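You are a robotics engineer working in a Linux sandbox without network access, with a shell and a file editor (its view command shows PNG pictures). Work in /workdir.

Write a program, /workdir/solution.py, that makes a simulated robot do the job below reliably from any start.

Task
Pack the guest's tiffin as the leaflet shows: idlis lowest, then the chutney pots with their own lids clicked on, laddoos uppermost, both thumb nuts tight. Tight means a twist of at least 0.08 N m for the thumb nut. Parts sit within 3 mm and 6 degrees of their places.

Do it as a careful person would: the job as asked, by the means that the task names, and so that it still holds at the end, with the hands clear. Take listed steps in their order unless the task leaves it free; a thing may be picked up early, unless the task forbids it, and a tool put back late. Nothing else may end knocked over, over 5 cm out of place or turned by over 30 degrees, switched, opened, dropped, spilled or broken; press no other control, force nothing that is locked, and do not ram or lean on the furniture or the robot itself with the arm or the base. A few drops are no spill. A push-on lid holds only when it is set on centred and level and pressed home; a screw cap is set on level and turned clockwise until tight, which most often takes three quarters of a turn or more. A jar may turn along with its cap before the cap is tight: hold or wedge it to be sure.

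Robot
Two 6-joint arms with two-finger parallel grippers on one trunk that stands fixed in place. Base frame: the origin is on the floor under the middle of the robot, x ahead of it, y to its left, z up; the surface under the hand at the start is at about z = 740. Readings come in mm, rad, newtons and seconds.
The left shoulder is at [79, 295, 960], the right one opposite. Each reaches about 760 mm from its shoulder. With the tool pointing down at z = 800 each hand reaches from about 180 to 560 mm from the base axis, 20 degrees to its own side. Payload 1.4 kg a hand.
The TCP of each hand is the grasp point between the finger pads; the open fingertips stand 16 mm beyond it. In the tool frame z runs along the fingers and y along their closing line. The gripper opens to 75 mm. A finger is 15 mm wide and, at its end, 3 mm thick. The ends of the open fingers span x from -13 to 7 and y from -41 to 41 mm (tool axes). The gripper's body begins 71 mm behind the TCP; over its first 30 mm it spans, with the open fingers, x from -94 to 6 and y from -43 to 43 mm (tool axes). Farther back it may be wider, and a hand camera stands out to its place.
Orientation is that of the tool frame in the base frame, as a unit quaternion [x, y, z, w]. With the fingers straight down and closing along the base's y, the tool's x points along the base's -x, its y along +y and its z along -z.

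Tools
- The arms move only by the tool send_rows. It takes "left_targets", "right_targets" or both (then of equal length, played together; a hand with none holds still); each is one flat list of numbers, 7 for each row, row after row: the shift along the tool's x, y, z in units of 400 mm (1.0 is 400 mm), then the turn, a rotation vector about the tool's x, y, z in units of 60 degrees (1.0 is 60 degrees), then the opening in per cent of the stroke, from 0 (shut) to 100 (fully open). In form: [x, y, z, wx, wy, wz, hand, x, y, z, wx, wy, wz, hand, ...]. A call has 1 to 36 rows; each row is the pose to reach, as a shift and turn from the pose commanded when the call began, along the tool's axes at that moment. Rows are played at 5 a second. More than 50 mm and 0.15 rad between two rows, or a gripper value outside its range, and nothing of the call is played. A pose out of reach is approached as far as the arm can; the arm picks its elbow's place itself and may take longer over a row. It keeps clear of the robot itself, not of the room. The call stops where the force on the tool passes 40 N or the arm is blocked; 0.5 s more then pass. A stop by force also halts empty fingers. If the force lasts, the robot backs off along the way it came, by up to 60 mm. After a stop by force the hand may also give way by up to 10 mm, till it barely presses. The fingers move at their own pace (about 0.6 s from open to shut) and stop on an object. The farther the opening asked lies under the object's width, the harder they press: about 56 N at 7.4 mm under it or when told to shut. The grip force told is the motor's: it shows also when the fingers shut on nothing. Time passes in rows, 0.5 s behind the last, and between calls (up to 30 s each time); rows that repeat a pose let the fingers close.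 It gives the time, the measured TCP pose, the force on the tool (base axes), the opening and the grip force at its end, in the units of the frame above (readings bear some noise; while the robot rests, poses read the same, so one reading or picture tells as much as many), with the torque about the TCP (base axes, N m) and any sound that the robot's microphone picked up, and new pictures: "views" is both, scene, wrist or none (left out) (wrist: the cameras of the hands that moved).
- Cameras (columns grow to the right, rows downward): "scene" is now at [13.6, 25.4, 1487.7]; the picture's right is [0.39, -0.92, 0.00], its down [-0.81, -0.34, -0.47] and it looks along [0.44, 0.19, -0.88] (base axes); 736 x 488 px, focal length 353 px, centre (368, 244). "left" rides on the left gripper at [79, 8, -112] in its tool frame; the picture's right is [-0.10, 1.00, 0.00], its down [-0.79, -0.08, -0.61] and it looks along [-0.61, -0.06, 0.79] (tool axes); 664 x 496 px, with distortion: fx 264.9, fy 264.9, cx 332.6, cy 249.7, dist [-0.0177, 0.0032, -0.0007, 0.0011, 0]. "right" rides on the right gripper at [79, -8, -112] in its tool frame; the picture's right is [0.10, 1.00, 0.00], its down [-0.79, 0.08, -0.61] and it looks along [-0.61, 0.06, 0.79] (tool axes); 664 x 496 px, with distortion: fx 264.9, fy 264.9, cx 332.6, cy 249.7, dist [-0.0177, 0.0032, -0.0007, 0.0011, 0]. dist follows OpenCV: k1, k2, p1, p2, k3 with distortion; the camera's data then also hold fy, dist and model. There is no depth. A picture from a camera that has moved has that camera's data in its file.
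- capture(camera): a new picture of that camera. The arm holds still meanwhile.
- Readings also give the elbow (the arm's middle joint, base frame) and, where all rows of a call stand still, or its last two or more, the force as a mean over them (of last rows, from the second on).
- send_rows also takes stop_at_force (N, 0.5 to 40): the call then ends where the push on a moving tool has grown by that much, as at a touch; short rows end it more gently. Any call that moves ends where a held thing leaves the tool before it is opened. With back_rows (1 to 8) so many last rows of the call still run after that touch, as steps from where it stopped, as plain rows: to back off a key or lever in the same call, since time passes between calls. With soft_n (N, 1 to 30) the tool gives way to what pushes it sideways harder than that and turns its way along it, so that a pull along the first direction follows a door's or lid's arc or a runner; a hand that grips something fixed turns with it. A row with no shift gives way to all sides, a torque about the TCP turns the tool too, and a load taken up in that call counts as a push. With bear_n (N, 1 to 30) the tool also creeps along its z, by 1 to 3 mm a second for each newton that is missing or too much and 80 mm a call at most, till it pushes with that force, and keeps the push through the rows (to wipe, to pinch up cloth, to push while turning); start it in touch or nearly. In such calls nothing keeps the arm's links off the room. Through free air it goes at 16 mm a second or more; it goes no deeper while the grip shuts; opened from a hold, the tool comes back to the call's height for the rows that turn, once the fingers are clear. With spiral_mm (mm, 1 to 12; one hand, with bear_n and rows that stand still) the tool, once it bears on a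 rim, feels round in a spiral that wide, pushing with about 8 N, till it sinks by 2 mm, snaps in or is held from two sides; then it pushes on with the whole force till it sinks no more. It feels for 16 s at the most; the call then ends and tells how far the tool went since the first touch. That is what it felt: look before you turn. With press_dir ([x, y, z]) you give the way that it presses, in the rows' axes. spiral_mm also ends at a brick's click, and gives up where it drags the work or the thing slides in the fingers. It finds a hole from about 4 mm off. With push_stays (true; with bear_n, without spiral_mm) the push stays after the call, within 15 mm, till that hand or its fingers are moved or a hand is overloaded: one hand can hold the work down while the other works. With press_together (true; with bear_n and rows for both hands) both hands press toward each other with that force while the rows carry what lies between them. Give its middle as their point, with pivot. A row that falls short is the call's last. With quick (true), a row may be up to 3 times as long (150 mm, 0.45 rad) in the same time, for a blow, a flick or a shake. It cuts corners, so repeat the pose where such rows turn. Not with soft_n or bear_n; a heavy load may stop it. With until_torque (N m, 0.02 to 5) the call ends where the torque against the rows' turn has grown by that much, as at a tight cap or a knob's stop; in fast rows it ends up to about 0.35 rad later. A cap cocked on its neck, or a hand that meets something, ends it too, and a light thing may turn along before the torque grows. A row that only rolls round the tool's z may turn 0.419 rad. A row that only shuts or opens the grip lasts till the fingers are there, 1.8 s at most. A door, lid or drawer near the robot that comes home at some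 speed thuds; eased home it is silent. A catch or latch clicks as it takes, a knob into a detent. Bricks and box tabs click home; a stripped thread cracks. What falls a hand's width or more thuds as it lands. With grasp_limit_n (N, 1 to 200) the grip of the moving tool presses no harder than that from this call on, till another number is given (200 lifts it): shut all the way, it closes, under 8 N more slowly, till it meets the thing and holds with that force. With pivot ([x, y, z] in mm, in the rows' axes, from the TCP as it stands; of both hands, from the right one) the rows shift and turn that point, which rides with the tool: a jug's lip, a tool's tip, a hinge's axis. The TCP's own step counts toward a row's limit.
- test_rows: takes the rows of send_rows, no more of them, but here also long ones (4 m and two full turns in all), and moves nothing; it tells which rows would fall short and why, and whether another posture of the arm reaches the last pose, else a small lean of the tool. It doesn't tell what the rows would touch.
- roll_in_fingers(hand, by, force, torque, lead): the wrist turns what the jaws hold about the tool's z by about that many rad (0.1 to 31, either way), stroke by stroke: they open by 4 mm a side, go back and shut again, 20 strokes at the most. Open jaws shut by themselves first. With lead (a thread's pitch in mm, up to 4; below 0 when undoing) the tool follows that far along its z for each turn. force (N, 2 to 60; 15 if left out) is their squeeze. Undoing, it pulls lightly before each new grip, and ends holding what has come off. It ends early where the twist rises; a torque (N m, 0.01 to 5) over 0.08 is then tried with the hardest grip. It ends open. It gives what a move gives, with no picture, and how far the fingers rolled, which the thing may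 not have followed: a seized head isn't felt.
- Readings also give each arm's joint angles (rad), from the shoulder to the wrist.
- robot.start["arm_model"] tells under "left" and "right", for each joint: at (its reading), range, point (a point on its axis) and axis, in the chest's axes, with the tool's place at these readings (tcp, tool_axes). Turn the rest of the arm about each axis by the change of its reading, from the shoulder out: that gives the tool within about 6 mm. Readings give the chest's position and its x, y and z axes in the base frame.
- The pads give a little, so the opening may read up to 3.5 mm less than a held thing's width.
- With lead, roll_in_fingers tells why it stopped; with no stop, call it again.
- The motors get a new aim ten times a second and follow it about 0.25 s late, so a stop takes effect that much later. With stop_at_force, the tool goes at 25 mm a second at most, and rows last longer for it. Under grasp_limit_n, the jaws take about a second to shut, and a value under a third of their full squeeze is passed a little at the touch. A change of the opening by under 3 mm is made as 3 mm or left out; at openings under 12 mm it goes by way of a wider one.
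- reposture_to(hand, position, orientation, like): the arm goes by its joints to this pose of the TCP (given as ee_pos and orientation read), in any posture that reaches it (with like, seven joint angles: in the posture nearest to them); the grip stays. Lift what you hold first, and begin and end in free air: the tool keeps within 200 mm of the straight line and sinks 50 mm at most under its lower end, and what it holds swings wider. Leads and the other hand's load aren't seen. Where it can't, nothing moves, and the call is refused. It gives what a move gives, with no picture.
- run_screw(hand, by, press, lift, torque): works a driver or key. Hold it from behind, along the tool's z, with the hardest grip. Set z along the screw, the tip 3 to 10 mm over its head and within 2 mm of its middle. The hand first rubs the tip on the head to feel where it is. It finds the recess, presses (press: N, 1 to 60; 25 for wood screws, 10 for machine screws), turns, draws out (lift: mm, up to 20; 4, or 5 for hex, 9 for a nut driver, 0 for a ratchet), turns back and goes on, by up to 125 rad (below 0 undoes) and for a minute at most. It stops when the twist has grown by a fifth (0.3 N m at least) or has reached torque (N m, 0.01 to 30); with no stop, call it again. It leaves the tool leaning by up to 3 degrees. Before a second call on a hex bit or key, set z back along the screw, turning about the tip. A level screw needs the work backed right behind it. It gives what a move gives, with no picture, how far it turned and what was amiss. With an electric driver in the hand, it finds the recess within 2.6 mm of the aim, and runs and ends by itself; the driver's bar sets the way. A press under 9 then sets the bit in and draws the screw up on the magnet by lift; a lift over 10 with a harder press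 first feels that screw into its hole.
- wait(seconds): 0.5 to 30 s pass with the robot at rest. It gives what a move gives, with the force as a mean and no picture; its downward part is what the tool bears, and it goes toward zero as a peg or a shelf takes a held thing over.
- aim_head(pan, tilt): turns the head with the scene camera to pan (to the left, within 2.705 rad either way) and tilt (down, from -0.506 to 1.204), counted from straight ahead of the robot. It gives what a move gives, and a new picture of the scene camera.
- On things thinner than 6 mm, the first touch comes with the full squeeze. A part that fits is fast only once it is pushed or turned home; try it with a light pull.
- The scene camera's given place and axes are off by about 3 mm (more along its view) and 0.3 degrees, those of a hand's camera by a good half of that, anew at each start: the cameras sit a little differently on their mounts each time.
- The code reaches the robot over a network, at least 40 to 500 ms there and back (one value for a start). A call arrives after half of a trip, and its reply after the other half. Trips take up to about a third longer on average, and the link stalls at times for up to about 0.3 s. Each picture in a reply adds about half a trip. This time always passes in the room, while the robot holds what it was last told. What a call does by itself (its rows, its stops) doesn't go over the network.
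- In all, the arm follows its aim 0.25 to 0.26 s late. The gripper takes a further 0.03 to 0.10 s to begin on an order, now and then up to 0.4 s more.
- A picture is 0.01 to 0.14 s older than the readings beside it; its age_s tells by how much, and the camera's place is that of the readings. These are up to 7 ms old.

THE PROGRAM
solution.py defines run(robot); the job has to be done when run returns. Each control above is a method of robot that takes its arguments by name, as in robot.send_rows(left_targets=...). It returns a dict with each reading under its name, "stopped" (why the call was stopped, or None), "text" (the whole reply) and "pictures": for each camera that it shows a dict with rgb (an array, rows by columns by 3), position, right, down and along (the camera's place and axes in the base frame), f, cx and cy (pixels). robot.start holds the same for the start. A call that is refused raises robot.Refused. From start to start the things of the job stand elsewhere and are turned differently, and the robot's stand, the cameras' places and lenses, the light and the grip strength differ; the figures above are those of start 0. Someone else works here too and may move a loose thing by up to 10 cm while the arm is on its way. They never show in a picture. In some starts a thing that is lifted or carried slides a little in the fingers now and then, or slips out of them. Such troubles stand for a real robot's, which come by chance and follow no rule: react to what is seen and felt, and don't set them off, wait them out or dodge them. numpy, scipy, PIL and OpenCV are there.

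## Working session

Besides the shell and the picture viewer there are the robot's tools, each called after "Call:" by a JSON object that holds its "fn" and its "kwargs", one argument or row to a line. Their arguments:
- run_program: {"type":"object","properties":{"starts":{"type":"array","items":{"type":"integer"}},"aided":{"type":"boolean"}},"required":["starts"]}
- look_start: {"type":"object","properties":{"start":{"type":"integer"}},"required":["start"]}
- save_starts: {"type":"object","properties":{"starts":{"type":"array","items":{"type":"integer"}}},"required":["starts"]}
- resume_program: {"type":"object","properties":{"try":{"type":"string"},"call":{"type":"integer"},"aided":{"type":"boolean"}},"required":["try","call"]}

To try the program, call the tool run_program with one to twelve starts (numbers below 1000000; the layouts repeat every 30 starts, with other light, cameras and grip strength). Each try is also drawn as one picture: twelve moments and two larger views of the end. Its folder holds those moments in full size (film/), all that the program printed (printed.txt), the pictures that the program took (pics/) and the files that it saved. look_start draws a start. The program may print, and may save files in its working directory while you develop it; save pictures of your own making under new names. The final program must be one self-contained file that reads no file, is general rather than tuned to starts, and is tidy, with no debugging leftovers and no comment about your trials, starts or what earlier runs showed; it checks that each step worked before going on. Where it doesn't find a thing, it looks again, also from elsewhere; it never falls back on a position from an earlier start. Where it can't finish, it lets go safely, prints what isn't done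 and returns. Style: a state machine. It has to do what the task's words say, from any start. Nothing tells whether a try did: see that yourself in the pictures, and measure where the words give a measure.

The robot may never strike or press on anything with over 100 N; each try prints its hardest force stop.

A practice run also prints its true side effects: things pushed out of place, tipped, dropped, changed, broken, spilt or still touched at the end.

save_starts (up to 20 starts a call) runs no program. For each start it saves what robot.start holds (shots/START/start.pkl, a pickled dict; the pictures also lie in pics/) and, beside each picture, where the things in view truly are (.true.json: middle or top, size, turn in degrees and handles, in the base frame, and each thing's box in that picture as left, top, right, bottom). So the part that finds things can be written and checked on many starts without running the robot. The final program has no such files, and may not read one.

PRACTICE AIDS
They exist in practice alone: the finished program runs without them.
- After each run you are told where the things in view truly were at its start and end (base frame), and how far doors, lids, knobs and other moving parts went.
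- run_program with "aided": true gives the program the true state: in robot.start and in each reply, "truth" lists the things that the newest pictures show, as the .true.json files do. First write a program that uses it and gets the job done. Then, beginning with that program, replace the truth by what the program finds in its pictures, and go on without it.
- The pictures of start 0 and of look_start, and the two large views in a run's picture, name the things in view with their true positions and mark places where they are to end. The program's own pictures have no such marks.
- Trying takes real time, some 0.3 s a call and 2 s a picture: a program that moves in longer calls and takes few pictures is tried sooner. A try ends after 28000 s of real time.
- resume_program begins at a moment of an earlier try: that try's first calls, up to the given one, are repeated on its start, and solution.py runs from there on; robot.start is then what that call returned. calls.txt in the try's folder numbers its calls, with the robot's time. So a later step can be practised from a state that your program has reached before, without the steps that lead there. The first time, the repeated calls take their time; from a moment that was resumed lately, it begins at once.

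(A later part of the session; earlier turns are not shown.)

```bash
cd /workdir; ls; wc -l src/*.py dev/*.py
```

```text
__pycache__
dev
pics
runs
shots
solution.py
src
start0
   180 src/01_geometry.py
   152 src/03_shapes.py
   308 src/04_vision.py
   171 src/05_belief.py
   325 src/06_world.py
   279 src/07_planning.py
   129 src/08_arm.py
   166 src/09_skills.py
   227 src/10_job.py
    44 dev/ba.py
    11 dev/body1.py
    53 dev/cal1.py
    31 dev/cal2.py
    33 dev/cal3.py
    27 dev/colours.py
    27 dev/det1.py
    26 dev/dry.py
    37 dev/e1.py
    33 dev/e2.py
    41 dev/e3.py
    45 dev/e4.py
    36 dev/e5.py
    48 dev/e6.py
    32 dev/e7.py
    17 dev/e8.py
    26 dev/edge1.py
    45 dev/explib.py
    13 dev/fr1.py
    80 dev/gp.py
    25 dev/gp_data.py
    51 dev/harness.py
    61 dev/hooks.py
    69 dev/kin.py
    15 dev/lagfit.py
    20 dev/load.py
    10 dev/lp.py
     7 dev/mo.py
    12 dev/mont.py
    21 dev/plot.py
    17 dev/pnp.py
    23 dev/relook.py
    31 dev/rep2.py
    46 dev/replay.py
    24 dev/simplan.py
    21 dev/stiff.py
     6 dev/sub.py
     8 dev/truth.py
   109 dev/x1.py
     7 dev/x2.py
  3225 total
```

```bash
cd /workdir; cat src/01_geometry.py src/03_shapes.py src/04_vision.py
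```

```text
"""Packs a three-tier tiffin carrier in the order of its leaflet.

The program is a state machine (see Job).  Every picture refines one estimate of
where the parts are and of how far the soft arms lie from their readings; every
move is planned against that estimate, and every step is checked before the next.
Lengths are in mm and angles in rad, in the robot's base frame.
"""
import functools
import itertools
from dataclasses import dataclass, field

import cv2
import numpy as np
from scipy.spatial.transform import Rotation

# ------------------------------------------------------------------ geometry

DEG = np.pi / 180
UP = np.array([0.0, 0.0, 1.0])
TOOL_DOWN = np.diag([-1.0, 1.0, -1.0])
SIDES = ("left", "right")
TABLE_Z = 740.0


def skew(v):
    return np.array([[0, -v[2], v[1]], [v[2], 0, -v[0]], [-v[1], v[0], 0.0]])


def rot(v):
    return cv2.Rodrigues(np.asarray(v, float))[0]


def rotvec(R):
    return Rotation.from_matrix(R).as_rotvec()


def rot_z(angle):
    c, s = np.cos(angle), np.sin(angle)
    return np.array([[c, -s, 0], [s, c, 0], [0, 0, 1.0]])


def pose(R, p):
    T = np.eye(4)
    T[:3, :3], T[:3, 3] = R, p
    return T


def inverse(T):
    return pose(T[:3, :3].T, -T[:3, :3].T @ T[:3, 3])


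def carry(T, points):
    return np.asarray(points, float) @ T[:3, :3].T + T[:3, 3]


def shifted(T, shift):
    return pose(T[:3, :3], T[:3, 3] + shift)


def nudged(T, twist):
    """T turned about its own origin by twist[:3] and shifted by twist[3:], in the outer axes."""
    return pose(rot(twist[:3]) @ T[:3, :3], T[:3, 3] + twist[3:])


def twist_between(A, B):
    return np.r_[rotvec(B[:3, :3] @ A[:3, :3].T), B[:3, 3] - A[:3, 3]]


def blend(A, B, share):
    return nudged(A, share * twist_between(A, B))


def wrap(angle, period=2 * np.pi):
    return (angle + period / 2) % period - period / 2


def heading(angle):
    return np.array([np.cos(angle), np.sin(angle), 0.0])


def yaw_of(T):
    return np.arctan2(T[1, 0], T[0, 0])


def tilt_of(T):
    return np.arccos(np.clip(T[2, 2], -1, 1))


def norm(v):
    return np.linalg.norm(v, axis=-1)


def tool_axes(yaw, pitch=0.0):
    """Fingers down with the camera behind them, then pitched ahead about the closing line."""
    return rot_z(yaw) @ rot([0, -pitch, 0]) @ TOOL_DOWN


def lever(arm):
    """Carries a twist over to a point at the end of a rigid arm."""
    A = np.eye(6)
    A[3:, :3] = -skew(arm)
    return A


def in_axes(T):
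    """Turns a twist given in the axes of T into the outer axes."""
    return np.kron(np.eye(2), T[:3, :3])


class Chain:
    """Kinematics of one arm: a swivel, three parallel hinges and a wrist of two crossing axes."""

    MOVING = [0, 1, 3, 4, 5, 6]

    def __init__(self, start, side):
        model = start["arm_model"][side]
        chest = pose(np.array(start["chest axes"], float).T, start["chest position"])
        self.at = np.array(model["at"])[self.MOVING]
        self.limits = np.array(model["range"])[self.MOVING]
        self.points = carry(chest, np.array(model["point"])[self.MOVING])
        axes = np.array(model["axis"])[self.MOVING] @ chest[:3, :3].T
        self.axes = axes / norm(axes)[:, None]
        R = Rotation.from_matrix(np.array(model["tool_axes"]).T).as_matrix()
        self.tool = chest @ pose(R, model["tcp"])
        self.base = self.points[0]
        self.wrist = self.points[5] + self.axes[5] * (self.axes[5] @ (self.points[4] - self.points[5]))

    def frames(self, q):
        """The tool's pose, and a point on each joint's axis with its direction."""
        R, p = np.eye(3), np.zeros(3)
        points, axes = np.empty((6, 3)), np.empty((6, 3))
        for j, turn in enumerate(q - self.at):
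            points[j], axes[j] = R @ self.points[j] + p, R @ self.axes[j]
            R = R @ rot(self.axes[j] * turn)
            p = points[j] - R @ self.points[j]
        return pose(R, p) @ self.tool, points, axes

    def forward(self, q):
        return self.frames(q)[0]

    def angles(self, poses):
        """Swivel, shoulder, elbow, pitch, sweep and roll for tool poses, counted from arbitrary zeros."""
        moved = poses @ inverse(self.tool)
        R = moved[..., :3, :3]
        wrist = R @ self.wrist + moved[..., :3, 3] - self.base
        spindle, mark = R @ self.axes[5], R @ self.axes[4]
        swivel = np.arctan2(wrist[..., 1], wrist[..., 0])
        out = np.stack([np.cos(swivel), np.sin(swivel), 0 * swivel], axis=-1)
        across = np.cross(UP, out)
        sweep = np.cross(across, spindle)
        sweep /= norm(sweep)[..., None] + 1e-9

        def flat(v, along):
            return np.sum(v * along, axis=-1) + 1j * v[..., 2]

        rest = np.cross(self.axes[1], UP)
        shoulder, elbow, hinge, end, pointer = flat(np.array(
            [*(self.points[1:4] - self.base), self.wrist - self.base, self.axes[4]]), rest)
        pitch = flat(sweep, out) / pointer
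        span = flat(wrist, out) - pitch * (end - hinge) - shoulder
        upper, lower = abs(elbow - shoulder), abs(hinge - elbow)
        with np.errstate(invalid="ignore"):
            bend = np.arccos((abs(span) ** 2 - upper ** 2 - lower ** 2) / (2 * upper * lower))
        lift = np.angle(span) + np.arctan2(lower * np.sin(bend), upper + lower * np.cos(bend))
        roll = np.arctan2(np.sum(np.cross(sweep, mark) * spindle, axis=-1), np.sum(sweep * mark, axis=-1))
        return np.stack([swivel * self.axes[0, 2], -lift, bend, lift - bend - np.angle(pitch),
                         np.arccos(np.clip(np.sum(across * spindle, axis=-1), -1, 1)), roll], axis=-1)

    def solve(self, poses):
        """Joint angles for any array of tool poses; not a number where the arm is too short."""
        middle = self.limits.mean(axis=1)
        return middle + wrap(self.angles(poses) - self.angles(self.tool) + self.at - middle)

    def leeway(self, q):
        """How far joint angles stay from the ends of their ranges and from a stretched elbow."""
        room = np.minimum(q - self.limits[:, 0], self.limits[:, 1] - q).min(axis=-1)
        bend = q[..., 2] - self.at[2] + self.angles(self.tool)[2]
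        return np.nan_to_num(np.minimum(room, (bend - 0.25) / 2), nan=-1.0)


# ------------------------------------------------------------------ the parts
# A part's origin is the middle of its foot; its x axis runs through its holes.

ROD_X, ROD_RADIUS, ROD_TOP = 64.1, 3.0, 165.5
PLATE_RADIUS, PLATE_TOP = 54.7, 4.7
TIN_RADIUS, TIN_TOP, EAR_TOP = 52.3, 45.9, 37.5
EAR_RADIUS, HOLE_RADIUS = 9.4, 4.1
LID_TOP, KNOB_RADIUS, KNOB_TOP = 7.2, 11.0, 25.0
STRIP_TOP, GRIP_Z, GRIP_RADIUS = 4.0, 36.0, 7.0
TRAY_Z = TABLE_Z + 4.0


def arc(x, z, radius, start=0.0, stop=2 * np.pi, spacing=2.0, inward=False):
    """Points, outward normals and tangents (three columns each) of a level arc about (x, 0, z)."""
    count = max(3, int(abs(stop - start) * radius / spacing))
    angles = start + (stop - start) * (np.arange(count) + 0.5) / count
    out = np.c_[np.cos(angles), np.sin(angles), np.zeros(count)]
    return np.c_[out * radius + [x, 0, z], -out if inward else out, np.cross(UP, out)]


def edges(corners, spacing, facing=UP):
    """The same for straight edges that have the part on their left when seen from `facing`."""
    rows = []
    for a, b in itertools.pairwise(np.array(corners, float)):
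        count, along = max(2, int(norm(b - a) / spacing)), (b - a) / norm(b - a)
        points = a + np.outer((np.arange(count) + 0.5) / count, b - a)
        rows.append(np.c_[points, np.tile(np.r_[np.cross(along, facing), along], (count, 1))])
    return np.vstack(rows)


def both_ends(*pieces):
    half = np.vstack(pieces)
    return np.vstack([half, half * np.tile([-1, -1, 1], 3)])


def eared_disc(z, ear_z):
    return both_ends(arc(0, z, TIN_RADIUS, 13 * DEG, 167 * DEG, 4.0),
                     arc(ROD_X, ear_z, EAR_RADIUS, -110 * DEG, 110 * DEG),
                     arc(ROD_X, ear_z, HOLE_RADIUS, inward=True))


def turned(profile):
    """Points all over a solid of revolution, from (radius, height) pairs."""
    return np.vstack([arc(0, z, radius, spacing=radius / 8)[:, :3] for radius, z in profile])


def drum(radius, low, high, x=0.0, bore=-1e3, rounding=0.0):
    """An upright solid, hollow from `bore` in, of which the parts' bulk is made up."""
    return x, bore, radius, low, high, rounding


def drum_pair(radius, low, high, x=ROD_X):
    return [drum(radius, low, high, x), drum(radius, low, high, -x)]


def skin_of(drums, margin=0.0):
    """Points all over the walls of such solids."""
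    return np.vstack([arc(x, z, radius + margin, spacing=min(8.0, radius))[:, :3] for x, _, radius, low, high, _ in drums
                      for z in np.linspace(low, high, 2 + int((high - low) / 12))])


@dataclass(eq=False)
class Kind:
    name: str
    colour: str
    count: int = 1
    face: float = 0.0             # height at which its outline is looked for
    drums: list = None
    outline: np.ndarray = None    # flat parts: the top face's edge
    skin: np.ndarray = None       # round parts: points of the surface
    floor: float = TABLE_Z        # where its foot lies at first

    @property
    def radius(self):
        return max(abs(x) + radius for x, _, radius, *_ in self.drums)

    @property
    def height(self):
        return max(high for *_, high, _ in self.drums)

    def bulk(self):
        return skin_of(self.drums)


FRAME = Kind("frame", "steel", 1, PLATE_TOP,
             [drum(PLATE_RADIUS, 0, PLATE_TOP), *drum_pair(13, 0, PLATE_TOP), *drum_pair(ROD_RADIUS, 0, ROD_TOP)],
             outline=both_ends(arc(0, PLATE_TOP, PLATE_RADIUS, 15 * DEG, 165 * DEG, 4.0),
                               edges([(x, y, PLATE_TOP) for x, y in ((57, -11.3), (74.6, -11.3), (74.6, 11.3), (57, 11.3))], 2.5)))
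TIN = Kind("tin", "steel", 3, TIN_TOP,
           [drum(TIN_RADIUS, 0, TIN_TOP, bore=TIN_RADIUS - 3), *drum_pair(EAR_RADIUS, EAR_TOP - 3, EAR_TOP)],
           outline=eared_disc(TIN_TOP, EAR_TOP))
LID = Kind("lid", "steel", 1, LID_TOP,
           [drum(TIN_RADIUS, 0, LID_TOP), drum(KNOB_RADIUS, 0, KNOB_TOP), *drum_pair(EAR_RADIUS, 0, LID_TOP)],
           outline=eared_disc(LID_TOP, LID_TOP))
HANDLE = Kind("handle", "steel", 1, STRIP_TOP,
              [*(drum(GRIP_RADIUS, 0, GRIP_Z + GRIP_RADIUS, x) for x in range(-30, 31, 10)),
               *(drum(12, 0, STRIP_TOP, x) for x in range(-65, 66, 13))],
              outline=both_ends(edges([(x, y, STRIP_TOP) for x, y in ((-75, -11), (75, -11), (75, 11))], 3.0),
                                arc(ROD_X, STRIP_TOP, 3.8, inward=True)))
IDLI = Kind("idli", "white", 3, 10.0, [drum(20, 0, 20, rounding=9)], floor=TRAY_Z,
            skin=turned([(5 + 15 * np.cos(a), 10 + 10 * np.sin(a)) for a in np.arange(-60, 76, 15) * DEG]))
LADDOO = Kind("laddoo", "orange", 4, 17.0, [drum(16.5, 0, 31, rounding=12)], floor=TRAY_Z,
              skin=turned([(15.8 * np.cos(a), 15.2 + 16 * np.sin(a)) for a in np.arange(-4, 76, 13) * DEG]))
NUT = Kind("thumb nut", "brass", 2, 7.0, [drum(12, 0, 12)], skin=turned([(11.3, 1.4), (11.5, 11.5)]))
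POTS = [Kind(name, colour, 1, 15.0, [drum(18, 0, 28)], skin=turned([(17.2, 1.4), (18.0, 28)]))
        for name, colour in (("green pot", "olive"), ("red pot", "salmon"))]
CAPS = [Kind(colour + " pot lid", colour, 1, 6.0, [drum(20, 0, 10)], skin=turned([(20.0, 0), (20.0, 10)]))
        for colour in ("green", "red")]
KINDS = [FRAME, TIN, LID, HANDLE, IDLI, LADDOO, NUT, *POTS, *CAPS]

# ------------------------------------------------------------------ the hand (tool axes)

STROKE, FINGER_X, FINGER_END = 75.0, 6.3, 15.6
GRIPPER_MIDDLE = np.array([-35.0, 0.0, -100.0])
# Sections through a finger: z, x of its back edge, thickness.
FINGER = np.array([[FINGER_END, -4.7, 2.6], [0, -19, 5.5], [-11, -29, 7.6], [-20, -37.5, 11],
                   [-36, -54, 17], [-47, -90, 22], [-62, -92, 22]])
# Boxes of the gripper's body, its motor, the wrist, the camera and its stalk: low and high corner.
HAND_BOXES = np.array([[[-94, -43, -101], [6, 43, -62]], [[-74, -30, -160], [-14, 30, -101]],
                       [[-84, -40, -280], [2, 40, -160]], [[62, -23, -130], [98, 23, -94]],
                       [[-14, -14, -124], [62, 14, -108]]], float)
# The outline that the wrist camera sees of a fully open finger.
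FINGER_OUTLINE = edges([(-37.5, 38.7, -20.7), (-28.6, 38.1, -10.6), (-19.1, 37.5, 0.1), (-12.1, 37.3, 7.3),
                        (-4.7, 37.3, 15.5), (5.6, 37.3, 15.5), (6.3, 39.8, 15.6), (6.1, 41.3, 8.3),
                        (6.1, 42.8, -0.1), (6.2, 44.8, -11.2), (6.4, 48.3, -20.5)], 2.5, np.array([-0.6, 0.25, 0.76]))
FINGERS = Kind("fingers", "dark", outline=np.vstack([FINGER_OUTLINE, FINGER_OUTLINE * np.tile([1, -1, 1], 3)]))


def finger_section(z, width):
    """Corners of the cut at z through the finger on the +y side."""
    back, thickness = (np.interp(-z, -FINGER[:, 0], column) for column in FINGER.T[1:])
    return np.array([[back, width / 2, z], [FINGER_X, width / 2, z],
                     [FINGER_X, width / 2 + thickness, z], [back, width / 2 + thickness, z]])


def along_loop(corners, spacing):
    return edges([*corners, corners[0]], spacing)[:, :3]


@functools.cache
def hand_points(width):
    """Points all over the hand, closest together at the fingertips."""
    cuts = [finger_section(z, width) for z in (FINGER_END, 11, 6, 0, -6, -12, -19, -26, -33, -40, -47, -55)]
    finger = np.vstack([*cuts, *(along_loop(cut, 8.0) for cut in cuts)])
    points = [finger, finger * [1, -1, 1]]
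    for (low, high), spacing in zip(HAND_BOXES, (9, 12, 25, 9, 10)):
        grid = np.stack(np.meshgrid(*(np.linspace(a, b, int((b - a) / spacing) + 2) for a, b in zip(low, high))), -1)
        points.append(grid[np.any((grid == low) | (grid == high), axis=-1)])
    return np.vstack(points)




# ------------------------------------------------------------------ pictures

# For each colour: its hue (blueness + j greenness, relative to the table), how far that may be off,
# and the weights of red, green and blue that make it stand out (none: it may be lighter or darker).
COLOURS = {"table": (0j, 0.06, None), "tray": (0.2 + 0.57j, 0.13, None), "dark": (None, None, (-0.1, -0.1, -0.1)),
           "steel": (0.29 - 0.03j, 0.11, (-1, 0, 1)), "white": (0.14 - 0.02j, 0.07, None),
           "orange": (-1.02 + 0.13j, 0.1, (0.4, 0, -0.4)), "brass": (-0.6 + 0.17j, 0.09, (0.5, 0, -0.5)),
           "salmon": (-0.66 - 0.25j, 0.07, (0.6, -0.6, 0)), "red": (-0.85 - 0.52j, 0.09, (0.6, -0.6, 0)),
           "olive": (-0.03 + 0.43j, 0.09, (-0.35, 0.7, -0.35)), "green": (0.3 + 0.6j, 0.09, (-0.35, 0.7, -0.35))}


def sample(image, uv):
    """Bilinear values of an image at points of any array shape."""
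    flat = np.asarray(uv, np.float32).reshape(-1, 2)
    padded = np.resize(flat, (-(-len(flat) // 512), 512, 2))
    values = cv2.remap(image, padded, None, cv2.INTER_LINEAR, borderMode=cv2.BORDER_REPLICATE)
    return values.reshape(-1, *image.shape[2:])[:len(flat)].reshape(uv.shape[:-1] + image.shape[2:])
< truncated lines 352-355 >
...urn np.clip((values - low) / (high - low), 0, 1)


class Picture:
    """One picture with its lens, its colours relative to the table's, and what the hand hides."""

    def __init__(self, data, white=None):
        self.rgb = np.asarray(data["rgb"], np.float32)
        self.focal = np.array([data["f"], data.get("fy", data["f"])], float)
        self.middle = np.array([data["cx"], data["cy"]], float)
        self.lens = np.array(data.get("dist", np.zeros(5)), float)
        axes = Rotation.from_matrix(np.c_[data["right"], data["down"], data["along"]])
        self.given = pose(axes.as_matrix(), data["position"])
        self.size = np.array(self.rgb.shape[1::-1])
        self.hidden = np.zeros(self.rgb.shape[:2], np.uint8)
        self.white = self.table_colour() if white is None else white
        self.colours = cv2.GaussianBlur(self.rgb, (0, 0), 0.7) / self.white.astype(np.float32)
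        self.light = self.colours.mean(axis=2)

    def project(self, points):
        """Pixels of points given in the camera's axes."""
        depth = np.maximum(points[..., 2], 0.3 * norm(points))
        x, y = points[..., 0] / depth, points[..., 1] / depth
        k1, k2, p1, p2, k3 = self.lens
        r2 = x * x + y * y
        gain = 1 + r2 * (k1 + r2 * (k2 + r2 * k3))
        bent = np.stack([x * gain + 2 * p1 * x * y + p2 * (r2 + 2 * x * x),
                         y * gain + 2 * p2 * x * y + p1 * (r2 + 2 * y * y)], axis=-1)
        return bent * self.focal + self.middle

    def shows(self, uv):
        inside = np.all((uv > 3) & (uv < self.size - 4), axis=-1)
        return inside & (sample(self.hidden, uv) == 0)

    def hide(self, points, margin=4):
        """Marks the convex body around these points (camera axes) as hiding what is behind it."""
        hull = cv2.convexHull(np.round(self.project(points)).astype(np.int32))
        cv2.fillConvexPoly(self.hidden, hull, 255)
        cv2.polylines(self.hidden, [hull], True, 255, 2 * margin + 1)

    def hide_hand(self, tool, width):
        """Marks what the hand hides, given the tool's pose in the camera's axes."""
        for upper, lower in itertools.pairwise(FINGER[:, 0]):
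            for side in (1, -1):
                slab = np.vstack([finger_section(upper, width), finger_section(lower, width)])
                self.hide(carry(tool, slab * [1, side, 1]), 2)
        self.hide(carry(tool, list(itertools.product(*HAND_BOXES[0].T))))

    def table_colour(self):
        """The commonest colour where the table must be, scaled so that the table's light is 100."""
        x, y = np.meshgrid(np.arange(300, 700, 8.0), np.arange(-450, 550, 8.0))
        uv = self.project(carry(inverse(self.given), np.c_[x.ravel(), y.ravel(), np.full(x.size, TABLE_Z)]))
        seen = sample(cv2.GaussianBlur(self.rgb, (0, 0), 1.5), uv[self.shows(uv)])
        seen = seen[(seen.mean(axis=1) > 45) & (seen.max(axis=1) < 250)]
        hues = seen / seen.mean(axis=1, keepdims=True)
        hue, light = np.array([1.02, 1.03, 0.95]), 100.0
        for reach in (0.12, 0.08, 0.05, 0.04, 0.04):
            near = norm(hues - hue) < reach
            if near.sum() > 20:
                hue, light = np.median(hues[near], axis=0), np.median(seen[near].mean(axis=1))
        return hue * light / 100


def contrast(colour, inside, outside):
    """How well a part of this colour shows where its edge runs between these two."""
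    weights = COLOURS[colour][2]
    return 0.3 * norm(inside - outside) if weights is None else (inside - outside) @ np.array(weights, np.float32)


def likeness(colours, colour):
    """How far colours (relative to the table's) belong to a class, from 0 to 1."""
    r, g, b = np.moveaxis(colours, -1, 0)
    light = (r + g + b) / 3 + 3
    if colour == "dark":
        return step_up(light, 62, 48) * step_up(b - r, -6, 0)
    hue, (own, tolerance, _) = ((b - r) + 1j * (g - (r + b) / 2)) / light, COLOURS[colour]
    if abs(own) < 0.4:
        return step_up(np.abs(hue - own), 2 * tolerance, tolerance) * step_up(light, *((40, 60) if own else (8, 20)))
    off = (hue - own) * abs(own) / own      # sheen pales a strong colour more than it shifts it
    return step_up(np.hypot(0.4 * off.real, off.imag), 2 * tolerance, tolerance) * step_up(light, 8, 20)


def silhouette(picture, skin, placed):
    """Points of a convex body's edge as seen (part axes), their pixels and the outward normals there."""
    uv = picture.project(carry(placed, skin))
    corners = cv2.convexHull(uv.astype(np.float32), returnPoints=False)[:, 0]
    corners = np.r_[corners, corners[0]]
    length = np.r_[0, np.cumsum(norm(np.diff(uv[corners], axis=0)))]
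    stations = np.linspace(0, length[-1], 48, endpoint=False)
    points = np.stack([np.interp(stations, length, column) for column in skin[corners].T], axis=1)
    uv = picture.project(carry(placed, points))
    across = (np.roll(uv, -1, axis=0) - np.roll(uv, 1, axis=0))[:, ::-1] * [1, -1]
    across *= (np.sign(np.sum(across * (uv - uv.mean(axis=0)), axis=1)) / (norm(across) + 1e-9))[:, None]
    return points, uv, across


def contour(picture, kind, placed):
    """The same for any part: a flat one is known by the outline of its top face."""
    if kind.outline is None:
        return silhouette(picture, kind.skin, placed)
    points, normals, along = np.hsplit(kind.outline, 3)
    uv, ahead, out = (picture.project(carry(placed, p)) for p in (points, points + 0.2 * along, points + 0.2 * normals))
    across = (ahead - uv)[:, ::-1] * [1, -1]
    across *= (np.sign(np.sum(across * (out - uv), axis=1)) / (norm(across) + 1e-9))[:, None]
    return points, uv, across


def find_edges(picture, colour, uv, normals, reach):
    """For each contour point, the offset along its normal at which the colour ends, and if it is clear."""
    offsets = np.arange(-reach - 1, reach + 1.1, 0.5)
    line = uv[:, None] + offsets[:, None] * normals[:, None]
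    aside = normals[:, None, ::-1] * [1, -1]
    profile = sum(sample(picture.colours, line + k * aside) for k in (-1, 0, 1)) / 3
    drop = contrast(colour, profile[:, :-2], profile[:, 2:])
    offsets = offsets[1:-1]
    peaks = (drop[:, 1:-1] >= drop[:, :-2]) & (drop[:, 1:-1] >= drop[:, 2:])
    best = 1 + np.argmax(peaks * drop[:, 1:-1] * np.exp(-0.5 * (offsets[1:-1] / reach) ** 2), axis=1)
    rows = np.arange(len(uv))
    before, top, after = drop[rows, best - 1], drop[rows, best], drop[rows, best + 1]
    found = offsets[best] + 0.25 * np.clip((after - before) / (2 * top - before - after + 1e-6), -1, 1)
    return found, peaks[rows, best - 1] & (top > 0.6 + 0.02 * sample(picture.light, uv))


@dataclass
class Sighting:
    """A part's pose in a camera's axes.  For a twist t away from it the misfit is root @ t - pull."""
    kind: Kind
    placed: np.ndarray
    root: np.ndarray
    pull: np.ndarray
    seen: float         # share of the contour that was in view
    support: float      # share of that which the picture bears out
    fill: float         # how well the colour inside suits
    scatter: float      # px


def in_view(picture, kind, placed, visible):
    """The part of a contour that a picture shows, and what share that is."""
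    points, uv, normals = contour(picture, kind, placed)
    shown = picture.shows(uv) & picture.shows(uv + 3 * normals)
    if visible is not None:
        shown &= visible(carry(placed, points))
    return points[shown], uv[shown], normals[shown], shown.mean()


def seek(picture, contours, origin, slack, tries=300):
    """The twist about `origin`, of covariance `slack`, that lays contours best on the edges of their colours.

    Each contour is a colour, points in the camera's axes and their normals in the picture.
    """
    chance = np.random.default_rng(0)
    firmness, middle, scatter = np.linalg.inv(slack), np.zeros(6), slack
    for count in (3 * tries, tries, tries, tries, tries):
        twists = np.vstack([middle, chance.multivariate_normal(middle, scatter, count, method="eigh")])
        turns = Rotation.from_rotvec(twists[:, :3]).as_matrix().transpose(0, 2, 1)
        drops = []
        for colour, points, normals in contours:
            uv = picture.project((points - origin) @ turns + origin + twists[:, None, 3:])
            span = np.clip(0.3 * norm(uv.std(axis=0)).mean(), 1.5, 5.0) * normals
            drop = contrast(colour, sample(picture.colours, uv - span), sample(picture.colours, uv + span))
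            drops.append(np.clip(drop / (sample(picture.light, uv) + 20), -0.12, 0.12) * picture.shows(uv))
        score = np.hstack(drops).mean(axis=1) / 0.12 - 0.006 * np.sum(twists @ firmness * twists, axis=1)
        best = twists[np.argsort(-score)[:12]]
        middle, scatter = best[0], (best - best[0]).T @ (best - best[0]) / 12 + 0.1 * scatter
    return middle


def fit(picture, kind, guess, slack, visible=None):
    """Fits a part's contour to a picture, starting from its pose `guess` in the camera's axes.

    slack is the covariance of that guess as a twist; visible tells which points nothing hides.
    """
    if guess[2, 3] < 40:
        return None
    points, uv, normals, seen = in_view(picture, kind, guess, visible)
    if len(points) < 12:
        return None
    some = slice(None, None, 1 + len(points) // 50)
    start = seek(picture, [(kind.colour, carry(guess, points[some]), normals[some])], guess[:3, 3], slack, 150)
    placed, firmness = nudged(guess, start), np.linalg.inv(slack)
    for window, tolerance in ((4, 3.0), (3, 2.0), (2, 1.4), (2, 1.2)):
        points, uv, normals, seen = in_view(picture, kind, placed, visible)
        if len(points) < 12:
            return None
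        offsets, clear = find_edges(picture, kind.colour, uv, normals, window)
        at = carry(placed, points)
        slopes = np.stack([np.sum((picture.project(at + 0.1 * e) - uv) * normals, axis=1) / 0.1
                           for e in np.eye(3)], axis=1)
        turns = np.cross(at - placed[:3, 3], slopes)
        if kind.outline is None:
            turns -= np.outer(turns @ placed[:3, 2], placed[:3, 2])
        J = np.c_[turns, slopes, np.ones(len(at))]
        prior = np.pad(firmness, (0, 1))
        prior[6, 6] = 1 / 0.3 ** 2
        back = np.r_[twist_between(placed, guess), 0]
        step = np.zeros(7)
        for limit in (2 * tolerance, 1.4 * tolerance, tolerance):
            weights = clear * np.clip(1 - ((offsets - J @ step) / limit) ** 2, 0, 1) ** 2 / 0.5 ** 2
            step = np.linalg.solve(J.T @ (J * weights[:, None]) + prior, J.T @ (weights * offsets) + prior @ back)
        placed = nudged(placed, step[:6])
    misfit = offsets - J[:, :6] @ step[:6] - np.clip(step[6], -0.5, 0.5)
    good = clear & (np.abs(misfit) < 0.9)
    if good.sum() < 10:
        return None
    # Errors that all points share (blur, a slightly wrong model) bound what a contour can tell.
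    shared = np.c_[0.3 * J[:, 6], 0.15 * normals, 0.5 * DEG * J[:, :3], 0.15 * J[:, 3:6]]
    root_weights = np.sqrt(weights)[:, None]
    A, B = np.c_[J[:, :6], offsets - J[:, :6] @ step[:6]] * root_weights, shared * root_weights
    normal = A.T @ A - A.T @ B @ np.linalg.solve(B.T @ B + np.eye(B.shape[1]), B.T @ A)
    values, vectors = np.linalg.eigh(normal[:6, :6])
    keep = values > 1e-3
    root = (vectors[:, keep] * np.sqrt(values[keep])).T
    pull = vectors[:, keep].T @ normal[:6, 6] / np.sqrt(values[keep])
    fill = likeness(sample(picture.colours, uv - 2 * normals), kind.colour).mean()
    return Sighting(kind, placed, root, pull, seen, good.mean(), fill, np.sqrt(np.mean(misfit[good] ** 2)))


# The table's plan, in square cells.
CELL = 2.5
PLAN = np.dstack(np.meshgrid(np.arange(140, 860, CELL), np.arange(-600, 820, CELL), indexing="ij"))


def cells(xy):
    """Column and row in the plan."""
    return (xy - PLAN[0, 0])[..., ::-1] / CELL


def plan_view(picture, lens, z):
    """The picture's colours laid out on a level plane, and where that is in view."""
    uv = picture.project(carry(inverse(lens), np.dstack([PLAN, np.full(PLAN.shape[:2], z)])))
    return sample(picture.colours, uv), picture.shows(uv)


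def square(size):
    return np.ones((2 * int(size / CELL / 2) + 1,) * 2, np.uint8)


def footprint(kind, placed, xy, margin=0.0):
    """Which of these places a part covers, seen from above."""
    return np.any([norm(xy - carry(placed, [x, 0, 0])[:2]) < radius + margin for x, _, radius, *_ in kind.drums], axis=0)


@functools.cache
def stencil(kind, yaw):
    """Weighs the inside of a part's edge against its surroundings."""
    span = CELL * np.arange(-int(kind.radius / CELL) - 7, int(kind.radius / CELL) + 8)
    xy, placed = np.dstack(np.meshgrid(span, span, indexing="ij")), pose(rot_z(yaw), np.zeros(3))
    inner, outer = (footprint(kind, placed, xy, high) & ~footprint(kind, placed, xy, low)
                    for low, high in ((-12, -1.5), (4, 11)))
    return (inner / inner.sum() - outer / outer.sum()).astype(np.float32)


def candidates(picture, lens, kind):
    """Poses on the table at which a picture looks like a kind of part, best first."""
    colours, shown = plan_view(picture, lens, kind.floor + kind.face)
    like = np.where(shown, likeness(colours, kind.colour), 0.25).astype(np.float32)
    yaws = np.arange(0, 180, 10) * DEG if kind.skin is None else [0.0]
    scores = np.array([cv2.filter2D(like, -1, stencil(kind, yaw)) for yaw in yaws])
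    best = scores.max(axis=0) * shown
    for _ in range(kind.count + 5):
        at = np.unravel_index(np.argmax(best), best.shape)
        if best[at] < 0.35:
            return
        yield pose(rot_z(yaws[np.argmax(scores[:, at[0], at[1]])]), [*PLAN[at], kind.floor])
        cv2.circle(best, (int(at[1]), int(at[0])), int((15 + kind.radius) / CELL), 0, -1)


def lies_free(picture, kind, placed):
    """How far a part at this pose has table or tray all round it, from 0 to 1."""
    _, uv, normals = silhouette(picture, kind.skin if kind.outline is None else kind.outline[:, :3], placed)
    ring = uv + (2 + 5 * picture.focal[0] / placed[2, 3]) * normals
    around = sample(picture.colours, ring)
    ground = np.max([likeness(around, "table"), likeness(around, "tray"), 0.7 * likeness(around, "dark")], axis=0)
    return np.where(picture.shows(ring), ground * (1 - likeness(around, kind.colour)), 0.6).mean()


def merit(picture, sighting):
    """How sure it is, from 0 to 1, that a sighting shows a loose part of its kind."""
    kind, placed = sighting.kind, sighting.placed
    sure = sighting.support * step_up(sighting.fill, 0.1, 0.6) * step_up(lies_free(picture, kind, placed), 0.35, 0.7)
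    if kind in (FRAME, LID):
        points = np.vstack([arc(0, kind.face + 2, radius, spacing=radius / 2)[:, :3] for radius in (4, 40)])
        middle, rest = np.split(sample(picture.light, picture.project(carry(placed, points))), 2)
        knob = step_up(np.median(middle) / (np.median(rest) + 1), 0.9, 0.7)
        sure *= min(1.0, 1.15 * knob) if kind is LID else 1 - knob
    return sure * step_up(sighting.seen, 0.45, 0.8)
```

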